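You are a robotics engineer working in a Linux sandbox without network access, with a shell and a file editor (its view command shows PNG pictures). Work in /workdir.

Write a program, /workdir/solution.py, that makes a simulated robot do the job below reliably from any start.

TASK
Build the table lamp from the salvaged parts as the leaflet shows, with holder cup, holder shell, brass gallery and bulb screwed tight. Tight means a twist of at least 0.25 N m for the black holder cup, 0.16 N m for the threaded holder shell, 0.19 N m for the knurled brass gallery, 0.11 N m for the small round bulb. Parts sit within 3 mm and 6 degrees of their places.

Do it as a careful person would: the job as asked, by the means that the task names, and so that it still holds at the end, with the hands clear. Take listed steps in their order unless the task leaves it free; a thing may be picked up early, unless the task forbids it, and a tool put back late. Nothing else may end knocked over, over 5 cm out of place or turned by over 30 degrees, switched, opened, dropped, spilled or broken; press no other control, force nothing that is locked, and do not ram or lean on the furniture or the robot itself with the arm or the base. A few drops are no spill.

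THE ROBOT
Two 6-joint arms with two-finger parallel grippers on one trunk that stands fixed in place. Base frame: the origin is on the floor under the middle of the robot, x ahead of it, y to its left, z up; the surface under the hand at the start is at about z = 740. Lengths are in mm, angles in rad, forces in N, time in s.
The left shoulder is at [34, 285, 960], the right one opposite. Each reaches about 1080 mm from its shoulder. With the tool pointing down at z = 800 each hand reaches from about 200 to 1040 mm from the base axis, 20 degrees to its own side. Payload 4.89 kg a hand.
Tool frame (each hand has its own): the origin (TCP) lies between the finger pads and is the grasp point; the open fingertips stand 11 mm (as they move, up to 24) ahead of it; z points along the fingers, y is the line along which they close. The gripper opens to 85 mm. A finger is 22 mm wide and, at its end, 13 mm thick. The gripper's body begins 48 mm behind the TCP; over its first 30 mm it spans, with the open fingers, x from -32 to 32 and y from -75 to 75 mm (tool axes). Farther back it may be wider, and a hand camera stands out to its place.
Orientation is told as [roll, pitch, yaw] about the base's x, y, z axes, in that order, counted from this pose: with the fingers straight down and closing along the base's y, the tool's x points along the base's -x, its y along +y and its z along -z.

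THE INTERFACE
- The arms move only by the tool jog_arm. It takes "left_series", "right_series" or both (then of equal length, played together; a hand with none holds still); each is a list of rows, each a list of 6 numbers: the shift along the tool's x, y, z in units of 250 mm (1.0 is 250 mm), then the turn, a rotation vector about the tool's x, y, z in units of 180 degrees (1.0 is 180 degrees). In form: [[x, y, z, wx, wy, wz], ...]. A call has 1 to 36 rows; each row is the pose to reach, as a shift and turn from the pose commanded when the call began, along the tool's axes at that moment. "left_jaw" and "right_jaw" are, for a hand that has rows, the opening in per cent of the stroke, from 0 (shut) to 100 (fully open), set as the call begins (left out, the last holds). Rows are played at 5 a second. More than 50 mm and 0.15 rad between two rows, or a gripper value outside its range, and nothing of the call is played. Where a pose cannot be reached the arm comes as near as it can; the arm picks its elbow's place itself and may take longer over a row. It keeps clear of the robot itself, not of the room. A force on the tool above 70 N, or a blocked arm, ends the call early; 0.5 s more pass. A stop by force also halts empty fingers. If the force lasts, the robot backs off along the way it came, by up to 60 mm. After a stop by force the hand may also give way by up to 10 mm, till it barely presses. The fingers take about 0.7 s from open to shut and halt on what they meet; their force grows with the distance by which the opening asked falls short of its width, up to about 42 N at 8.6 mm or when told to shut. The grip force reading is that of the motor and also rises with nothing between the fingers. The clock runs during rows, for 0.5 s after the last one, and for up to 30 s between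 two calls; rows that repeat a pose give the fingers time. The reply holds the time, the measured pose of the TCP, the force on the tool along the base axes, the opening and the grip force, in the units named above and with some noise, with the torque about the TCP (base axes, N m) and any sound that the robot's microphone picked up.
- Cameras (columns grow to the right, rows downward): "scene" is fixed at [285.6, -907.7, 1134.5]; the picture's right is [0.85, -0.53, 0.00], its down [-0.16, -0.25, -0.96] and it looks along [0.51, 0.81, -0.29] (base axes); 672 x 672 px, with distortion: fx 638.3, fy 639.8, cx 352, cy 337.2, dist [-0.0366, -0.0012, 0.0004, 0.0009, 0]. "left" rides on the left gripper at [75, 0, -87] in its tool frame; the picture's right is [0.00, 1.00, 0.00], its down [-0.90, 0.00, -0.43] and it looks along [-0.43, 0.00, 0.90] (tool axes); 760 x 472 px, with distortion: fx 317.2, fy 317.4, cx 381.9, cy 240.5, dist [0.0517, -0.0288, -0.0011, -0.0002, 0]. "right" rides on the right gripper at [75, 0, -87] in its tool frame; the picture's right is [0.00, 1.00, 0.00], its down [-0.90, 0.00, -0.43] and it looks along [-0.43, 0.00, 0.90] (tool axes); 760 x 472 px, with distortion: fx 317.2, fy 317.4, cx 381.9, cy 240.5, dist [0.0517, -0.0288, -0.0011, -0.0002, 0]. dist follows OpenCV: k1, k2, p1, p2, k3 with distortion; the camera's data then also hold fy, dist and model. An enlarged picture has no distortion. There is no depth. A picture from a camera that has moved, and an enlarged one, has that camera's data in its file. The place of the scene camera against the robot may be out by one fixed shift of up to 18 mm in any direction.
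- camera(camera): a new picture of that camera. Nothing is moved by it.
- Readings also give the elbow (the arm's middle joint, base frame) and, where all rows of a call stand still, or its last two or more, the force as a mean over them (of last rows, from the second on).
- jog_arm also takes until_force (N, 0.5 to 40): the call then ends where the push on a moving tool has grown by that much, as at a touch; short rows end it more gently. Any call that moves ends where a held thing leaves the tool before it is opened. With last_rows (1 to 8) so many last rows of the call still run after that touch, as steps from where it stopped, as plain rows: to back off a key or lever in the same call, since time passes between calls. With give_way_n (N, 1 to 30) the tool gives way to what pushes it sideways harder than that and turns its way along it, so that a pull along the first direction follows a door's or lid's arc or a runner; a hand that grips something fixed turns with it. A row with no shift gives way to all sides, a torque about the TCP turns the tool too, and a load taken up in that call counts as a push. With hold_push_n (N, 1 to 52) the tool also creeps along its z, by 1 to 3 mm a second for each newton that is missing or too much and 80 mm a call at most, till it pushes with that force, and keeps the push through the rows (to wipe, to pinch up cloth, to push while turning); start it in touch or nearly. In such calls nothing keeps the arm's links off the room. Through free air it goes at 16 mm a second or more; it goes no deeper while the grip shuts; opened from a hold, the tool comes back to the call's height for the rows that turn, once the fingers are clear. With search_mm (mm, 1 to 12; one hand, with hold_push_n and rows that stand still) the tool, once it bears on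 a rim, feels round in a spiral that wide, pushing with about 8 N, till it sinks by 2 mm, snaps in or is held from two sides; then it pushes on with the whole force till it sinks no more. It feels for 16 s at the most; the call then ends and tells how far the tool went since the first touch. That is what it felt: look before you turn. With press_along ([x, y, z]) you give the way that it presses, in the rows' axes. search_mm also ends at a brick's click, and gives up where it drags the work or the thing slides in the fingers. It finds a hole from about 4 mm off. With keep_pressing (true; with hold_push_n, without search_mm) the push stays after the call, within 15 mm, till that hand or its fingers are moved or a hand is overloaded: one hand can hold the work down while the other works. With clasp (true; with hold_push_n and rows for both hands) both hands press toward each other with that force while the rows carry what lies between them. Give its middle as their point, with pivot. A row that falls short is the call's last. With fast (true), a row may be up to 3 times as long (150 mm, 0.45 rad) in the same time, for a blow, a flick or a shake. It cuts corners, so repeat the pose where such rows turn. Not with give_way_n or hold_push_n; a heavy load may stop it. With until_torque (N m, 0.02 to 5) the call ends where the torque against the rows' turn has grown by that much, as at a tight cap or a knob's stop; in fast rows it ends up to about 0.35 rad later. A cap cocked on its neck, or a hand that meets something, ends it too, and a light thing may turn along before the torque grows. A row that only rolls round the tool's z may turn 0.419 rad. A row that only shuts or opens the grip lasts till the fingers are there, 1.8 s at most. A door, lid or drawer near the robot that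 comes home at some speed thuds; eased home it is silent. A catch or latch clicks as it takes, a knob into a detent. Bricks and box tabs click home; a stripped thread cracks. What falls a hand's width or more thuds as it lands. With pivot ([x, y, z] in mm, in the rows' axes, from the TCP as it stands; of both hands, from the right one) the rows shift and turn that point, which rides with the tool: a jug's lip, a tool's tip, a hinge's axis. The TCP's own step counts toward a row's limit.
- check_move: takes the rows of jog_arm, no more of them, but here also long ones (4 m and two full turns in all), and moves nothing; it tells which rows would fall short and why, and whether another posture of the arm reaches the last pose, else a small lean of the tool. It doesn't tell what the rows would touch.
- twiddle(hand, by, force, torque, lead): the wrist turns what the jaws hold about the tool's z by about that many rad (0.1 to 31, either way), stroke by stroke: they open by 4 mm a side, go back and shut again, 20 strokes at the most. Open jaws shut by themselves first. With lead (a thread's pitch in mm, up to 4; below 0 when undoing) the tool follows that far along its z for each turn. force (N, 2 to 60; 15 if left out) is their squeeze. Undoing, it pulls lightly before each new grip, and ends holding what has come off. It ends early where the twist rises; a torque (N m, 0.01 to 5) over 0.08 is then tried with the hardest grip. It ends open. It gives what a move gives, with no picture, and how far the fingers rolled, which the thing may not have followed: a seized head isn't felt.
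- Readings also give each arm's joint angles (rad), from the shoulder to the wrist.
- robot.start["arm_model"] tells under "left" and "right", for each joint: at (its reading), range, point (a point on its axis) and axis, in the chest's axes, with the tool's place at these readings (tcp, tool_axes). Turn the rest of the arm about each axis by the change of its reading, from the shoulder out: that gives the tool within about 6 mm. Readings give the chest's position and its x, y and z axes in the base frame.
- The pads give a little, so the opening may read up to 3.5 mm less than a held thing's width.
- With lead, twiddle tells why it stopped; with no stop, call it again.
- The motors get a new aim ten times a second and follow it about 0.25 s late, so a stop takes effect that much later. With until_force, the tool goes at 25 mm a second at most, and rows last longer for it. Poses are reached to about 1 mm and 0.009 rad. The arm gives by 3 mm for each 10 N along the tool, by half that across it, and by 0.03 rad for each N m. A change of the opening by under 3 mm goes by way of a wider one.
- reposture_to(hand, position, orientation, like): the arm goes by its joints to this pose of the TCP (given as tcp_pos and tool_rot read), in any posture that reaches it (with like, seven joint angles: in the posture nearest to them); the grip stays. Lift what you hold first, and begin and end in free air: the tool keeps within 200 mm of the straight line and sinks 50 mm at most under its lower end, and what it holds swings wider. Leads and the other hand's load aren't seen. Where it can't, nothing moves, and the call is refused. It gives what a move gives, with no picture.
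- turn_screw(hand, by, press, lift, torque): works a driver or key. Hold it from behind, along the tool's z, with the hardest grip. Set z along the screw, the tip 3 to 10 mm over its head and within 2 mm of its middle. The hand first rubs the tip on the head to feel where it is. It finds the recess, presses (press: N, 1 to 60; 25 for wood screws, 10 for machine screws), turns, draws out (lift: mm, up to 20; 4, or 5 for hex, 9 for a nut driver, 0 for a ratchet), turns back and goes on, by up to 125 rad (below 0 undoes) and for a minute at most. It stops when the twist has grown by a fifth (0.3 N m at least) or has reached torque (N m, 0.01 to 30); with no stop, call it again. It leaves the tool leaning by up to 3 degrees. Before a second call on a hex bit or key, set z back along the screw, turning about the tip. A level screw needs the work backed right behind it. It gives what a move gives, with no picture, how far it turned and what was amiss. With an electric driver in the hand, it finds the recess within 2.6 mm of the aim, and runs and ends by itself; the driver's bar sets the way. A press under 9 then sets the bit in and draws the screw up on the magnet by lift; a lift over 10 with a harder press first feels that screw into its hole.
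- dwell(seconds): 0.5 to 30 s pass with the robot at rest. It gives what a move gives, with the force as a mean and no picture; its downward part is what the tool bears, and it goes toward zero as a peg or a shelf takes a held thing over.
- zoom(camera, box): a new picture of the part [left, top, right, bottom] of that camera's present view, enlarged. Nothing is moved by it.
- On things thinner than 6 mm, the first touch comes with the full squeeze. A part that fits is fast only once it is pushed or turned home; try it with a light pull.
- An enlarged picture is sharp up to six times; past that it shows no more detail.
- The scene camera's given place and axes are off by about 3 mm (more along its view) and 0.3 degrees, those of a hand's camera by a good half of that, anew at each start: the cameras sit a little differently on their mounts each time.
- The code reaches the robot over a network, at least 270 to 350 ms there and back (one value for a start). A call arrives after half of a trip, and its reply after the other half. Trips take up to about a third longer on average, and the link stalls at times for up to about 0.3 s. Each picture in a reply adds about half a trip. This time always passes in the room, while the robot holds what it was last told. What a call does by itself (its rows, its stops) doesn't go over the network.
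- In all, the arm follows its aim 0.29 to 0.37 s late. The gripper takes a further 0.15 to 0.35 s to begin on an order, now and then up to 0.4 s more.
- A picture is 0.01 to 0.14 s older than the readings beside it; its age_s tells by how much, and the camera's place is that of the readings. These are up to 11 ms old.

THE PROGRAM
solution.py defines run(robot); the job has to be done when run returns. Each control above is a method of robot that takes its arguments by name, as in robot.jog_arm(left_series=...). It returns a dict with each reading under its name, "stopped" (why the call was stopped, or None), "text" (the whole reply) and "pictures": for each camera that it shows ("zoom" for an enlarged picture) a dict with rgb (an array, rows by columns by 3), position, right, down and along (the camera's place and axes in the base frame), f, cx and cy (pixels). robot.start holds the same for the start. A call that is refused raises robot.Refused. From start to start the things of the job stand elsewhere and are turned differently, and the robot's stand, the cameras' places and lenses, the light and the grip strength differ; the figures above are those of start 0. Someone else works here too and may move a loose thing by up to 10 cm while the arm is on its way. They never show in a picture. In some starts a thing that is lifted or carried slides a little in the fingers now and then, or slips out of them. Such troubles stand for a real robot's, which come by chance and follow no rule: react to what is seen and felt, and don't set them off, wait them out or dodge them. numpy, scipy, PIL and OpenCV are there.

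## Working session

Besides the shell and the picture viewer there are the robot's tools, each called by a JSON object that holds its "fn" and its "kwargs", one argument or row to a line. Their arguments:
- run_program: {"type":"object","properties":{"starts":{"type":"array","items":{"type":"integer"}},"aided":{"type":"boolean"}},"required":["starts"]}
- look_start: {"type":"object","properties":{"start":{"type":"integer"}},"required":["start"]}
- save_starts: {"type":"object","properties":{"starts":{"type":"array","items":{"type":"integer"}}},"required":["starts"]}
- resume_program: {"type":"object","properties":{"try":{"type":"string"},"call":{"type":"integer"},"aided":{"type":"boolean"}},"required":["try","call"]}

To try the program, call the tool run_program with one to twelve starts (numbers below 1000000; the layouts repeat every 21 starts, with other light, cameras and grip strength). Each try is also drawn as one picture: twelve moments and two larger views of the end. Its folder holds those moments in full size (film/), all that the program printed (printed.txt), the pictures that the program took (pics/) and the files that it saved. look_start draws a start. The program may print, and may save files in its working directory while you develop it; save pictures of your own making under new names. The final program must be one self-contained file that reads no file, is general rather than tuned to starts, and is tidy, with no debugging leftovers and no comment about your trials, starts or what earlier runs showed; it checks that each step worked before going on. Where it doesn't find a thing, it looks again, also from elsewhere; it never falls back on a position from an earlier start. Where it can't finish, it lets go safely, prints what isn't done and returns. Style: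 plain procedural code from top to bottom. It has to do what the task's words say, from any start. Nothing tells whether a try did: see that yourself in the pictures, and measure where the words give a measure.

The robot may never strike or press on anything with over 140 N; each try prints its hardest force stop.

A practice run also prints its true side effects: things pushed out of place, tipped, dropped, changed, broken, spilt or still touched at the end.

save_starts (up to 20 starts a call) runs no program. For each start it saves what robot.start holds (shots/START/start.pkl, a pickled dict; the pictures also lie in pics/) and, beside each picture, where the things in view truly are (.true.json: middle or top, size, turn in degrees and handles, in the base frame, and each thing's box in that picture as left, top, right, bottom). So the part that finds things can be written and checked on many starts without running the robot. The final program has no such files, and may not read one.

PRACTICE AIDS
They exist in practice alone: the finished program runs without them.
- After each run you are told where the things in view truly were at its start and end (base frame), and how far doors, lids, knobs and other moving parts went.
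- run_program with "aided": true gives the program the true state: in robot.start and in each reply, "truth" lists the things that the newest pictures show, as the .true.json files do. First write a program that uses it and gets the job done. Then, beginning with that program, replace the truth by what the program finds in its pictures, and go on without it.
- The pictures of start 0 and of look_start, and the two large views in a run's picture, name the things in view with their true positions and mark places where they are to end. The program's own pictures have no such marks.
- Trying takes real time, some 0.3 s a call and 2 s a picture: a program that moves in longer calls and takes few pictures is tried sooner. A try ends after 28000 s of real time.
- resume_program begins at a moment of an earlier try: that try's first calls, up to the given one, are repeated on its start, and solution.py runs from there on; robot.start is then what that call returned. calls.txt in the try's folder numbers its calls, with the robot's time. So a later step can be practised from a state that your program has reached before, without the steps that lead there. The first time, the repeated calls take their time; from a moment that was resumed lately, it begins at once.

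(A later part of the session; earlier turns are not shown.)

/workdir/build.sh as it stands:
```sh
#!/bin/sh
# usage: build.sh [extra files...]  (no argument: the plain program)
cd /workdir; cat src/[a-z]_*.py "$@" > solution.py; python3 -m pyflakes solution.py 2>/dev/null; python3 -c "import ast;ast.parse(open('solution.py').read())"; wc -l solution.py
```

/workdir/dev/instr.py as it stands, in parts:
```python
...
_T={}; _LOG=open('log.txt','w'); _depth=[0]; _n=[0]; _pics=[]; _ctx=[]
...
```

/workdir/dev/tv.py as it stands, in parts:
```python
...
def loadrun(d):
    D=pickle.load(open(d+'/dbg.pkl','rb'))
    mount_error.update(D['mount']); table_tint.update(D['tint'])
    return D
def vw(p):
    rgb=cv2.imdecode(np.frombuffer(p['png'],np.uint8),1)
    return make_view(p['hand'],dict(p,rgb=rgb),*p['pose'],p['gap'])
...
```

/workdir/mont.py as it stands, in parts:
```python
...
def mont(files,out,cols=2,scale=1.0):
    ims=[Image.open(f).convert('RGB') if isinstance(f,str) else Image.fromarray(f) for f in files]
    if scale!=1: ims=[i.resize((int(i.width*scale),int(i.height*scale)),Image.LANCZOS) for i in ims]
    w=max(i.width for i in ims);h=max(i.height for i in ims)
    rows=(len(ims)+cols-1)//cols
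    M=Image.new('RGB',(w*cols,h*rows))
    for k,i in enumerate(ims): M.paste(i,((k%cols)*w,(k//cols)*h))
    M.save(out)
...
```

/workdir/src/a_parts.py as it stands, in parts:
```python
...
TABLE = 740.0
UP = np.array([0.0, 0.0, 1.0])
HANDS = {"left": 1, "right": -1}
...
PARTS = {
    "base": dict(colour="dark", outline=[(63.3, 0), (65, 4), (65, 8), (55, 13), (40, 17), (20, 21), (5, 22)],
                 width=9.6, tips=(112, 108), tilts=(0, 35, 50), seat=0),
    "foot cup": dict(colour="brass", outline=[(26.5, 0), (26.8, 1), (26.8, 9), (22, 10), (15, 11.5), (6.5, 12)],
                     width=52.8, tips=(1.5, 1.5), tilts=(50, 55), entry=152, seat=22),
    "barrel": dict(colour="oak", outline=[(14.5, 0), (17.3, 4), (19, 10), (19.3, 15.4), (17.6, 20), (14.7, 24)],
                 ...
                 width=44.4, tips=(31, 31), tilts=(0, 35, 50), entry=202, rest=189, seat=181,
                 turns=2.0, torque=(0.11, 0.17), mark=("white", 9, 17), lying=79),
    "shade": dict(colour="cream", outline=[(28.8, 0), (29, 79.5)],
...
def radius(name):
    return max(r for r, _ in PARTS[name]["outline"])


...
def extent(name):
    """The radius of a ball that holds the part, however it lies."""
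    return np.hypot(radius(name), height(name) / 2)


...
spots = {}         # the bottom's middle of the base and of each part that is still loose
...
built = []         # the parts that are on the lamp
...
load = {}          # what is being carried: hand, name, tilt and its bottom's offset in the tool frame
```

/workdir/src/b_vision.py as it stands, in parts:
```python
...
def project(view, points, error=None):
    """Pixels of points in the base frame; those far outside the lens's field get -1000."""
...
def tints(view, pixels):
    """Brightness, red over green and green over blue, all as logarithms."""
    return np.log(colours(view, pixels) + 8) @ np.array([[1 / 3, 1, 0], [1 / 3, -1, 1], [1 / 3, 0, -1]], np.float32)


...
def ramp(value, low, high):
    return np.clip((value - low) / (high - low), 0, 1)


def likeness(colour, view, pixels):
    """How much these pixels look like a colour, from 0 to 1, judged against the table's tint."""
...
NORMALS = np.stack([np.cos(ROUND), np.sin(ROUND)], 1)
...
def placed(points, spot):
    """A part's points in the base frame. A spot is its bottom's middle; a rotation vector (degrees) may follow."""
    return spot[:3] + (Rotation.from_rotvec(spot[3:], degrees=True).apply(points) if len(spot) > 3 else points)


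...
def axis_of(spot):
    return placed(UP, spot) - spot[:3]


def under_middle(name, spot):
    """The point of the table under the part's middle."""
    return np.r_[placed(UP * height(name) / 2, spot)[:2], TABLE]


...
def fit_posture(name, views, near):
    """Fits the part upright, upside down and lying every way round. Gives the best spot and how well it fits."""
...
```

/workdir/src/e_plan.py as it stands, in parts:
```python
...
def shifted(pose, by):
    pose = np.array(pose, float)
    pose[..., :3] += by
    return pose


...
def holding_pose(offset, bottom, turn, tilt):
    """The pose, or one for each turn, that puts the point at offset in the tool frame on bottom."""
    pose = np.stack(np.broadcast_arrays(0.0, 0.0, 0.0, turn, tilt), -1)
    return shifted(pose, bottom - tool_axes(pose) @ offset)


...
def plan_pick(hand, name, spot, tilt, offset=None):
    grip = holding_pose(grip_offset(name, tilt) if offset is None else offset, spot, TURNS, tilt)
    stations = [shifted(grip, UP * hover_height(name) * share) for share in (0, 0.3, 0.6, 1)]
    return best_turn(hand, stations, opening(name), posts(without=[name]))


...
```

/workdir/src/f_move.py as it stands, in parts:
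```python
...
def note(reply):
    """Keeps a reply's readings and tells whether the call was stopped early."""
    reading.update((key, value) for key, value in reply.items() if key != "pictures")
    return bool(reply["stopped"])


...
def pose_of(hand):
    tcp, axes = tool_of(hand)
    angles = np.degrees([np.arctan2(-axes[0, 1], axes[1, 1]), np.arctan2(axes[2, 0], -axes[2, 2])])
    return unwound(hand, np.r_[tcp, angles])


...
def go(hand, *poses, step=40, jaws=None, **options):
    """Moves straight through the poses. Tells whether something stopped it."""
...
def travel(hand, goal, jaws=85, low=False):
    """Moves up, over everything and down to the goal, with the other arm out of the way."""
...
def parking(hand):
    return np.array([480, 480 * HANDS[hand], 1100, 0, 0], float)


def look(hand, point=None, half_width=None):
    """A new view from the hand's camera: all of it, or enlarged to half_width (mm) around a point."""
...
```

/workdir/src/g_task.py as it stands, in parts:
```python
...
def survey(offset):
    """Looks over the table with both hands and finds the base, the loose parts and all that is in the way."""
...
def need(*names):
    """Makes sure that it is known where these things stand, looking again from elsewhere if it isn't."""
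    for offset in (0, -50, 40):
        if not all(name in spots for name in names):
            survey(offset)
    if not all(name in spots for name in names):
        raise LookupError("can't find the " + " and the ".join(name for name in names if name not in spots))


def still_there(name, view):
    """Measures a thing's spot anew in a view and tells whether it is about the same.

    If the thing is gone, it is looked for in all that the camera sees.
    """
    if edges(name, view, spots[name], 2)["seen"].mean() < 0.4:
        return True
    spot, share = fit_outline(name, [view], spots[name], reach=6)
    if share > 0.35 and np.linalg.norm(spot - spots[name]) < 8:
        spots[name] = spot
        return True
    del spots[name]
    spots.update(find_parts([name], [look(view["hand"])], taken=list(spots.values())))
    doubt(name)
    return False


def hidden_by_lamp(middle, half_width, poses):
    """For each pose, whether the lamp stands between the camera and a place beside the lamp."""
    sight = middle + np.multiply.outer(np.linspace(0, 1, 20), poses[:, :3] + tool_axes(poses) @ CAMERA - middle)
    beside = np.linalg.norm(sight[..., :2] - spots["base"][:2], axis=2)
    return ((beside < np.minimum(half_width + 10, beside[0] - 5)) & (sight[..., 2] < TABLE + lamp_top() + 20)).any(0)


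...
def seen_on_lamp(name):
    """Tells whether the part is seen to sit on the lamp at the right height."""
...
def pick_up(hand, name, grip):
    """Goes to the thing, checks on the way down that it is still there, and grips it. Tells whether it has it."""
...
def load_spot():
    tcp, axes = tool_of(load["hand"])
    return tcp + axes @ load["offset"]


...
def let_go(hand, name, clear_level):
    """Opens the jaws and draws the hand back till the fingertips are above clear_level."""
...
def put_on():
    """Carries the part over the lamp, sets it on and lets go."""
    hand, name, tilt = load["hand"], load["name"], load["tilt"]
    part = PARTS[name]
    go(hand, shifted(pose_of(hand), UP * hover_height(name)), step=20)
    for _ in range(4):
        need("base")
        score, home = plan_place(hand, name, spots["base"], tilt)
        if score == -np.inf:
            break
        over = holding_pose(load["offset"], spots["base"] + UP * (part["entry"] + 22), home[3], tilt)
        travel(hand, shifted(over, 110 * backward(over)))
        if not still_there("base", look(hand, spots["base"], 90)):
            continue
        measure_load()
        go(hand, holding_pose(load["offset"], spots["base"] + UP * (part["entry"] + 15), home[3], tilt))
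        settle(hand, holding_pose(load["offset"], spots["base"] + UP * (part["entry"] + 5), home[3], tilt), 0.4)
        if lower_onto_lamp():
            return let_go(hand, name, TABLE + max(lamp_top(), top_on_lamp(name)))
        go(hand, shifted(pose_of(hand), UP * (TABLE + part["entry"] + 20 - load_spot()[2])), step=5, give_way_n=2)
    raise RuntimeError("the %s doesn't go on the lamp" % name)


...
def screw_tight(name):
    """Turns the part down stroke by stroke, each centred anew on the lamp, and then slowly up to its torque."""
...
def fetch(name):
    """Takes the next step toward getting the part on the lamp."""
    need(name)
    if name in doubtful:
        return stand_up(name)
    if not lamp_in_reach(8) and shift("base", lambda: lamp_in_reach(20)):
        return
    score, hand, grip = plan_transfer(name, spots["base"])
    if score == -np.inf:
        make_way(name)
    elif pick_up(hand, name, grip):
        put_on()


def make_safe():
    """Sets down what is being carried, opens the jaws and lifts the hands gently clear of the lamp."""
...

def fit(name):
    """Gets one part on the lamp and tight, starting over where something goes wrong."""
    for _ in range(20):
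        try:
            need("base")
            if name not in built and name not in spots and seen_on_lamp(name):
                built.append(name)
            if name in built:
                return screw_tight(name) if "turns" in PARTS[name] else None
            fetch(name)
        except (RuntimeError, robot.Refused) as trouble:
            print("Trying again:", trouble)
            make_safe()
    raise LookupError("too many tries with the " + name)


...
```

View /tmp/a.png

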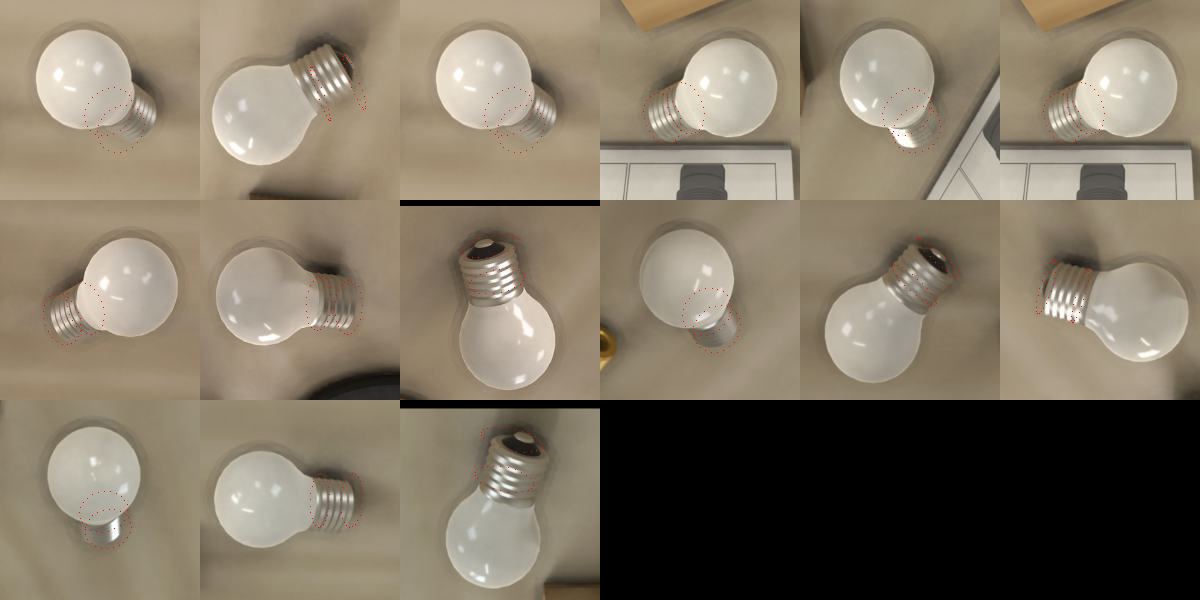

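```bash
cd /workdir; cat > dev/e11.py <<'E'


def _exp(r):
    global robot
    robot=r; note(r.start); need(*PARTS); name='bulb'
    for lean in (4,8,12,16,20):
        plans=[(*plan_pick(h,name,spots[name],35),h) for h in HANDS]
        _,grip,hand=max(plans,key=lambda p:p[0])
        if not pick_up(hand,name,grip): break
        spot=load_spot()*[1,1,0]+UP*TABLE
        go(hand,shifted(pose_of(hand),UP*15))
        pose=holding_pose(load['offset'],spot,grip[3],35-lean); go(hand,shifted(pose,UP*12)); go(hand, shifted(pose, -UP * 8), step=3, until_force=6)
        spots[name]=spot; let_go(hand,name,TABLE+75); robot.dwell(seconds=2); look(hand); print('lean',lean,'->',_T['bulb']['tilt'],_T['bulb']['spot'])
        if _T['bulb']['tilt']>20: break
        spots[name]=_T['bulb']['spot']
_run=_exp
E
./build.sh dev/instr.py dev/e11.py
cd dev; cat > v14.py <<'E'
exec(open('v6.py').read().split("if __name__")[0])
for d in sys.argv[1:]:
    D=loadrun(d); groups=[]
    for k,p in enumerate(D['pics']):
        if p['ctx'] and p['ctx'][-1][0]=='stand_up':
            if p['f']<600: groups.append([])
            elif groups: groups[-1].append(p)
    for G in groups:
        if not G: continue
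        n=G[0]['ctx'][-1][1]; T=G[-1]['T'][n]; near=G[-1]['spots'][n]; spots.clear(); spots.update(G[-1]['spots'])
        if np.linalg.norm((near-T[0])[:2])>20: continue
        def pose(p): t,a=p['pose']; return np.r_[t,np.degrees([np.arctan2(-a[0,1],a[1,1]),np.arctan2(a[2,0],-a[2,2])])]
        hid=hidden_by_lamp(near+UP*radius(n),extent(n)+25,np.array([pose(p) for p in G]))
        V=[vw(p) for p,h in zip(G,hid) if not h]
        if not V: print(n,'all hidden'); continue
        s,sh=fit_posture(n,V,near); lean=np.degrees(np.arccos(np.clip(axis_of(s)[2],-1,1)))
        print(d[-3:],n,len(V),'of',len(G),'tilt',T[1],'fit %.0f z %.1f'%(lean,s[2]),'err',(under_middle(n,s)-T[0])[:2].round(1),'%.2f'%sh, '' if abs(lean-T[1])<8 else '<<<<')
E
export OMP_NUM_THREADS=1 OPENBLAS_NUM_THREADS=1; python3 v14.py ../runs/016_start11[13] > /tmp/o1 & python3 v14.py ../runs/016_start112 > /tmp/o2; wait; cat /tmp/o1 /tmp/o2 | grep -E "tilt 0|<<<|insert|hidden|bulb"
```

```text
1261 solution.py
111 foot cup 2 of 3 tilt 0 fit 0 z 739.7 err [-0.4  0.1] 0.96 
111 barrel 3 of 3 tilt 0 fit 0 z 739.4 err [ 0.7 -0.1] 0.89 
111 reel 2 of 3 tilt 0 fit 0 z 740.2 err [-0.5  0. ] 0.90 
111 disc 2 of 3 tilt 0 fit 0 z 740.0 err [0.5 0.3] 0.96 
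111 ball 3 of 3 tilt 180 fit 0 z 740.0 err [-0.7  0.5] 0.98 <<<<
111 sleeve 2 of 2 tilt 180 fit 0 z 740.0 err [ 0.5 -0.3] 1.00 <<<<
111 holder cup 2 of 3 tilt 0 fit 0 z 740.5 err [-0.1  0.2] 0.84 
111 insert 3 of 3 tilt 90 fit 90 z 755.3 err [0.6 0.1] 0.87 
111 insert 3 of 3 tilt 0 fit 0 z 740.4 err [ 0.2 -0.2] 0.80 
111 insert 2 of 3 tilt 0 fit 0 z 740.2 err [ 0.6 -0.1] 0.86 
113 foot cup 3 of 3 tilt 0 fit 0 z 739.3 err [-1.3 -0.7] 0.96 
113 barrel 2 of 3 tilt 0 fit 0 z 738.7 err [ 1.1 -0.2] 0.86 
113 reel 3 of 3 tilt 0 fit 0 z 739.9 err [-0.8  0. ] 0.90 
113 disc 3 of 3 tilt 180 fit 0 z 740.2 err [-1.4 -0.1] 0.93 <<<<
113 ball 3 of 3 tilt 0 fit 0 z 739.6 err [-1.1 -0.5] 0.97 
113 sleeve 3 of 3 tilt 180 fit 0 z 739.5 err [-0.5 -0.1] 0.94 <<<<
113 holder cup 2 of 3 tilt 0 fit 0 z 739.3 err [0.2 0.3] 0.77 
113 insert 3 of 3 tilt 90 fit 93 z 754.8 err [0.9 0.1] 0.82 
113 insert 2 of 3 tilt 0 fit 0 z 739.6 err [ 0.3 -0.4] 0.81 
113 insert 2 of 3 tilt 90 fit 90 z 755.2 err [-1.3 -0. ] 0.87 
113 insert 2 of 3 tilt 0 fit 0 z 739.6 err [-0.7 -0.5] 0.87 
113 shell 2 of 3 tilt 0 fit 0 z 739.7 err [-1.8 -0.5] 0.79 
112 foot cup 3 of 3 tilt 0 fit 0 z 740.1 err [0.5 0.7] 0.97 
112 barrel 3 of 3 tilt 180 fit 0 z 738.9 err [-0.2 -0.4] 0.87 <<<<
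112 reel 3 of 3 tilt 180 fit 0 z 740.8 err [0.4 0.2] 0.92 <<<<
112 disc 2 of 3 tilt 180 fit 0 z 740.2 err [ 0.3 -0.4] 0.93 <<<<
112 ball 2 of 3 tilt 0 fit 0 z 739.5 err [-0.1 -0.1] 0.99 
112 sleeve 2 of 3 tilt 180 fit 0 z 740.9 err [-0.2  0.7] 0.99 <<<<
112 holder cup 2 of 3 tilt 0 fit 0 z 739.6 err [ 0.3 -0.2] 0.86 
112 insert 3 of 3 tilt 90 fit 90 z 754.9 err [0.5 0. ] 0.81 
112 insert 2 of 3 tilt 0 fit 0 z 740.0 err [ 0.2 -0.1] 0.81 
112 insert 2 of 3 tilt 90 fit 90 z 755.5 err [0.3 0.1] 0.86 
112 insert 2 of 3 tilt 0 fit 0 z 741.2 err [-0.   0.4] 0.85 
112 shell 2 of 3 tilt 0 fit 0 z 740.7 err [ 0.2 -0.2] 0.92 
112 gallery 2 of 3 tilt 0 fit 0 z 740.0 err [0.2 0.1] 0.89 
112 bulb 3 of 3 tilt 78 fit 79 z 753.3 err [1.2 0.6] 0.82 
112 bulb 2 of 3 tilt 78 fit 79 z 753.3 err [-0.5  0.4] 0.78 
```

{"fn": "run_program", "kwargs": {
  "starts": [111],
  "aided": true
}}

```text
start 111: the program ran to its end; ended at 136 s after 56 calls; force stops 0; side effects: none; picture: runs/017_start111/film.png
truly, at the start (base frame, mm): cast iron lamp base middle [728.0, -23.0, 816.0], turned -22.0 degrees; brass foot cup middle [694.0, 335.0, 746.0], turned -80.0 degrees; turned oak barrel middle [710.0, -373.0, 752.0], turned -171.0 degrees; brown reel insulator middle [707.0, 220.0, 754.0], turned 157.0 degrees; white porcelain disc middle [662.0, -190.0, 747.0], turned 2.0 degrees; green glazed ball middle [994.0, -60.0, 754.0], turned -121.0 degrees; brass neck sleeve middle [916.0, -92.0, 747.0], turned -111.0 degrees; porcelain holder insert middle [721.0, -486.0, 753.0], turned -155.0 degrees; cream glass shade middle [852.0, -243.0, 780.0], turned 95.0 degrees; black holder cup middle [758.0, -196.0, 754.0], turned 78.0 degrees; threaded holder shell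 middle [806.0, 157.0, 759.0], turned -137.0 degrees; knurled brass gallery middle [888.0, -373.0, 748.0], turned 8.0 degrees; small round bulb middle [863.0, 54.0, 776.0], turned 38.0 degrees
truly, at the end (base frame, mm): cast iron lamp base middle [728.0, -23.0, 816.0], turned -22.0 degrees; brass foot cup middle [694.0, 335.0, 746.0], turned -80.0 degrees; turned oak barrel middle [710.0, -373.0, 752.0], turned -171.0 degrees; brown reel insulator middle [707.0, 220.0, 754.0], turned 157.0 degrees; white porcelain disc middle [662.0, -190.0, 747.0], turned 2.0 degrees; green glazed ball middle [994.0, -60.0, 754.0], turned -121.0 degrees; brass neck sleeve middle [916.0, -92.0, 747.0], turned -111.0 degrees; porcelain holder insert middle [721.0, -486.0, 753.0], turned -155.0 degrees; cream glass shade middle [852.0, -243.0, 780.0], turned 95.0 degrees; black holder cup middle [758.0, -196.0, 754.0], turned 78.0 degrees; threaded holder shell middle [805.0, 157.0, 759.0], turned -137.0 degrees; knurled brass gallery middle [888.0, -373.0, 748.0], turned 8.0 degrees; small round bulb middle [822.0, 104.0, 758.0], turned 177.0 degrees; wooden bulb stand middle [931.0, 90.0, 751.0], turned -90.0 degrees; lamp leaflet middle [1157.0, -151.0, 873.0], turned -96.0 degrees
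lean 4 -> 0 [864.  55. 740.]
lean 8 -> 79 [822. 104. 721.]
MB 138 built 0 sim 135 real 228
```

```bash
cd /workdir/dev; cat > v15.py <<'E'
exec(open('v6.py').read().split("if __name__")[0])
ims=[]; n='bulb'
def ribbed(view,pixels,d=3,lo=.03,hi=.08):
    return ramp(np.std([tints(view, pixels + step)[..., 0] for step in d * NORMALS[::9]],0),lo,hi)
sets=[]
for d in sorted(glob.glob('/workdir/runs/015_*'))+['../runs/016_start112']:
    D=loadrun(d); P=[p for p in D['pics'] if p['ctx'] and (p['ctx'][0]==('data','bulb') or p['ctx'][-1]==('stand_up','bulb') and p['f']>600)]
    for G in ([P[:3],[P[3],P[5]]] if len(P)>3 else [P]):
        V=[vw(p) for p in G]; s,sh=fit_posture(n,V,G[-1]['T'][n][0]); globe=placed(UP*49.9,s); a=axis_of(s); h0=np.degrees(np.arctan2(a[1],a[0]))%360
        def spot(h):
            g=np.r_[0,0,0,79*np.array([-np.sin(np.radians(h)),np.cos(np.radians(h))]),0]; g[:3]=globe-placed(UP*49.9,g); return g
        H=h0+np.arange(-30,31,1.); out=[]
        for r,z,dd,lo,hi in ((12,10,3,.03,.08),(12,14,3,.03,.08),(13,10,3,.05,.15),(11,8,2,.02,.06),(13,8,4,.04,.12),(14,10,3,.03,.08)):
            sc=np.array([np.mean([ribbed(v,project(v,placed(np.c_[r*NORMALS,np.full(72,z)],spot(h)))[None],dd,lo,hi).mean() for v in V]) for h in H]); w=np.maximum(sc-.7*sc.max(),0)
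            out.append('%.0f/%.0f'%(H[sc.argmax()],w@H/w.sum()))
            if len(out)==1: best=w@H/w.sum()
        t=G[-1]['T'][n][0]; print(d[-3:],len(V),'white %.0f'%h0,'truth~%.0f'%(np.degrees(np.arctan2(*(globe-t)[1::-1]))%360),out)
        s=spot(best)
        for v in (V*2)[:3]:
            m=project(v,placed(np.array([(r*c,r*q,z) for r,z in ((13,5),(13,20)) for c,q in NORMALS[::2]]),s)); c=project(v,placed(UP*22,s)[None])[0]; k=1; im=cv2.warpAffine((v['rgb']//64).astype(np.uint8),np.array([[k,0,110-k*c[0]],[0,k,110-k*c[1]]]),(220,220))
            for p in m: cv2.circle(im,tuple(((p-c)*k+110).round().astype(int).tolist()),1,(255,0,0),-1)
            ims.append(im)
mont(ims,'/tmp/a.png',6)
E
OMP_NUM_THREADS=1 python3 v15.py
```

```text
100 2 white 210 truth~215 ['230/230', '230/230', '229/225', '223/229', '228/226', '230/228']
101 2 white 130 truth~127 ['118/132', '110/121', '130/130', '137/133', '130/137', '132/135']
108 3 white 130 truth~133 ['131/131', '137/136', '133/133', '129/130', '133/135', '133/135']
110 3 white 320 truth~320 ['318/320', '312/321', '320/316', '318/323', '320/321', '321/318']
112 3 white 250 truth~254 ['257/262', '269/266', '255/263', '259/258', '256/259', '253/261']
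112 2 white 300 truth~299 ['296/302', '327/308', '299/300', '302/305', '307/307', '298/304']
```

View /tmp/a.png

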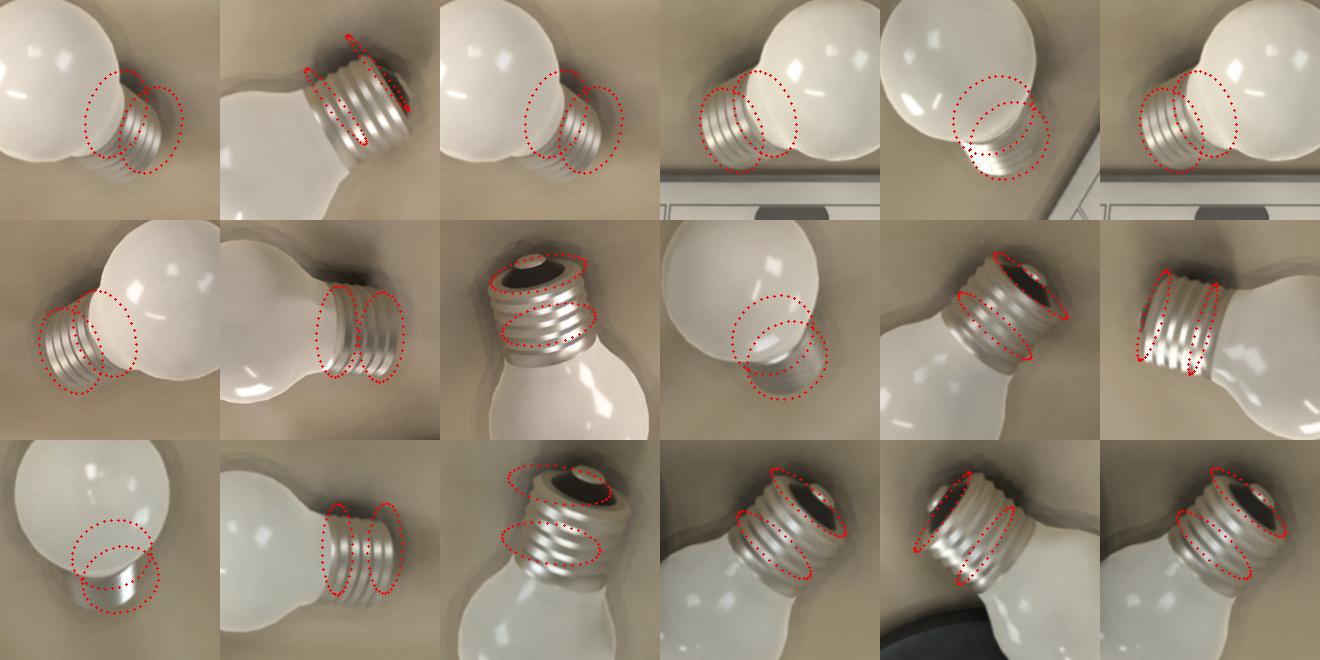

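```bash
cd /workdir/dev; python3 - <<'E'
s=open('v15.py').read()
s=s.replace("for r,z,dd,lo,hi in ((12,10,3,.03,.08),(12,14,3,.03,.08),(13,10,3,.05,.15),(11,8,2,.02,.06),(13,8,4,.04,.12),(14,10,3,.03,.08)):","for col,r,z in (('white',14,27),('white',13,26),('white',14.5,29),('white',16,30),('white',9,17),('white',5,12),('white',7,20),('dark',7,1.5)):")
s=s.replace("ribbed(v,project(v,placed(np.c_[r*NORMALS,np.full(72,z)],spot(h)))[None],dd,lo,hi)","likeness(col,v,project(v,placed(np.c_[r*NORMALS,np.full(72,z)],spot(h)))[None])").replace("sc-.7*sc.max()","sc-.95*sc.max()")
open('v15.py','w').write(s)
E
OMP_NUM_THREADS=1 python3 v15.py
```

```text
100 2 white 210 truth~215 ['192/203', '196/196', '213/214', '208/208', '209/209', '216/215', '216/216', '237/237']
101 2 white 130 truth~127 ['132/133', '133/132', '132/130', '136/134', '132/132', '129/131', '131/135', '152/152']
108 3 white 130 truth~133 ['116/122', '119/121', '116/123', '102/123', '131/131', '126/128', '126/127', '132/133']
110 3 white 320 truth~320 ['302/310', '312/309', '316/317', '311/312', '320/320', '324/324', '324/323', '319/319']
112 3 white 250 truth~254 ['268/264', '261/259', '258/261', '263/265', '253/253', '258/258', '251/253', '256/255']
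112 2 white 300 truth~299 ['281/289', '323/323', '272/295', '272/275', '302/301', '303/303', '309/306', '299/299']
```

```bash
cd /workdir && python3 - <<'E'
def sub(p,a,b):
    s=open('src/'+p).read(); assert s.count(a)==1,(p,a,s.count(a)); open('src/'+p,'w').write(s.replace(a,b))
sub('a_parts.py','mark=("white", 9, 17)','mark=("white", 8, 15)')
sub('g_task.py','''def hidden_by_lamp(''','''def check_lamp(hand):
    if not still_there("base", look(hand, spots["base"], 90)):
        raise RuntimeError("the lamp has been moved")


def hidden_by_lamp(''')
sub('g_task.py','''            return True
    return False


# ---------------------------------------------------------------- handling''','''            return True
        check_lamp(view["hand"])
    return False


# ---------------------------------------------------------------- handling''')
sub('g_task.py','''        if not still_there("base", look(hand, spots["base"], 90)):
            raise RuntimeError("the lamp has been moved")
        level =''','''        check_lamp(hand)
        level =''')
s=open('src/g_task.py').read()
s=s[:s.index("def fit(name)")]+'''def advance(name):
    """Takes the next step toward getting the part on the lamp and tight. Tells whether it is."""
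    need("base")
    if name not in built and name not in spots and seen_on_lamp(name):
        built.append(name)
    if name not in built:
        fetch(name)
    elif "turns" in PARTS[name]:
        screw_tight(name)
    return name in built


def park():
    for hand in HANDS:
        travel(hand, parking(hand))
    return True


def keep_at(step, *arguments, troubled=False):
    """Repeats a step till it tells that it is done, making things safe after each trouble."""
    for _ in range(24):
        try:
            if troubled:
                make_safe()
            troubled = False
            if step(*arguments):
                return True
        except (RuntimeError, robot.Refused) as trouble:
            print("Trying again:", trouble)
            troubled = True
    return False


def run(real_robot):
    global robot
    robot = real_robot
    note(robot.start)
    to_do = list(PARTS)[1:]
    try:
        keep_at(need, *PARTS)
        while to_do and keep_at(advance, to_do[0]):
            del to_do[0]
    except Exception as trouble:
        print("Stopped:", trouble)
    if not keep_at(park, troubled=bool(to_do)):
        to_do.append("taking the hands away")
    if to_do:
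        print("Not done:", ", ".join(to_do))
'''
open('src/g_task.py','w').write(s)
sub('g_task.py','''    for offset in (0, -50, 40):
        if not all(name in spots for name in names):
            survey(offset)
    if not all(name in spots for name in names):
        raise LookupError("can't find the " + " and the ".join(name for name in names if name not in spots))
''','''    for offset in (0, -50, 40, None):
        missing = [name for name in names if name not in spots]
        if not missing:
            return True
        if offset is None:
            raise LookupError("can't find the " + " and the ".join(missing))
        survey(offset)
''')
sub('g_task.py','''    """Takes the next step toward getting the part on the lamp."""
    need(name)''','''    """Takes the part to the lamp, or first does what that needs."""
    need(name)''')
E
./build.sh dev/instr.py
```

```text
1269 solution.py
```

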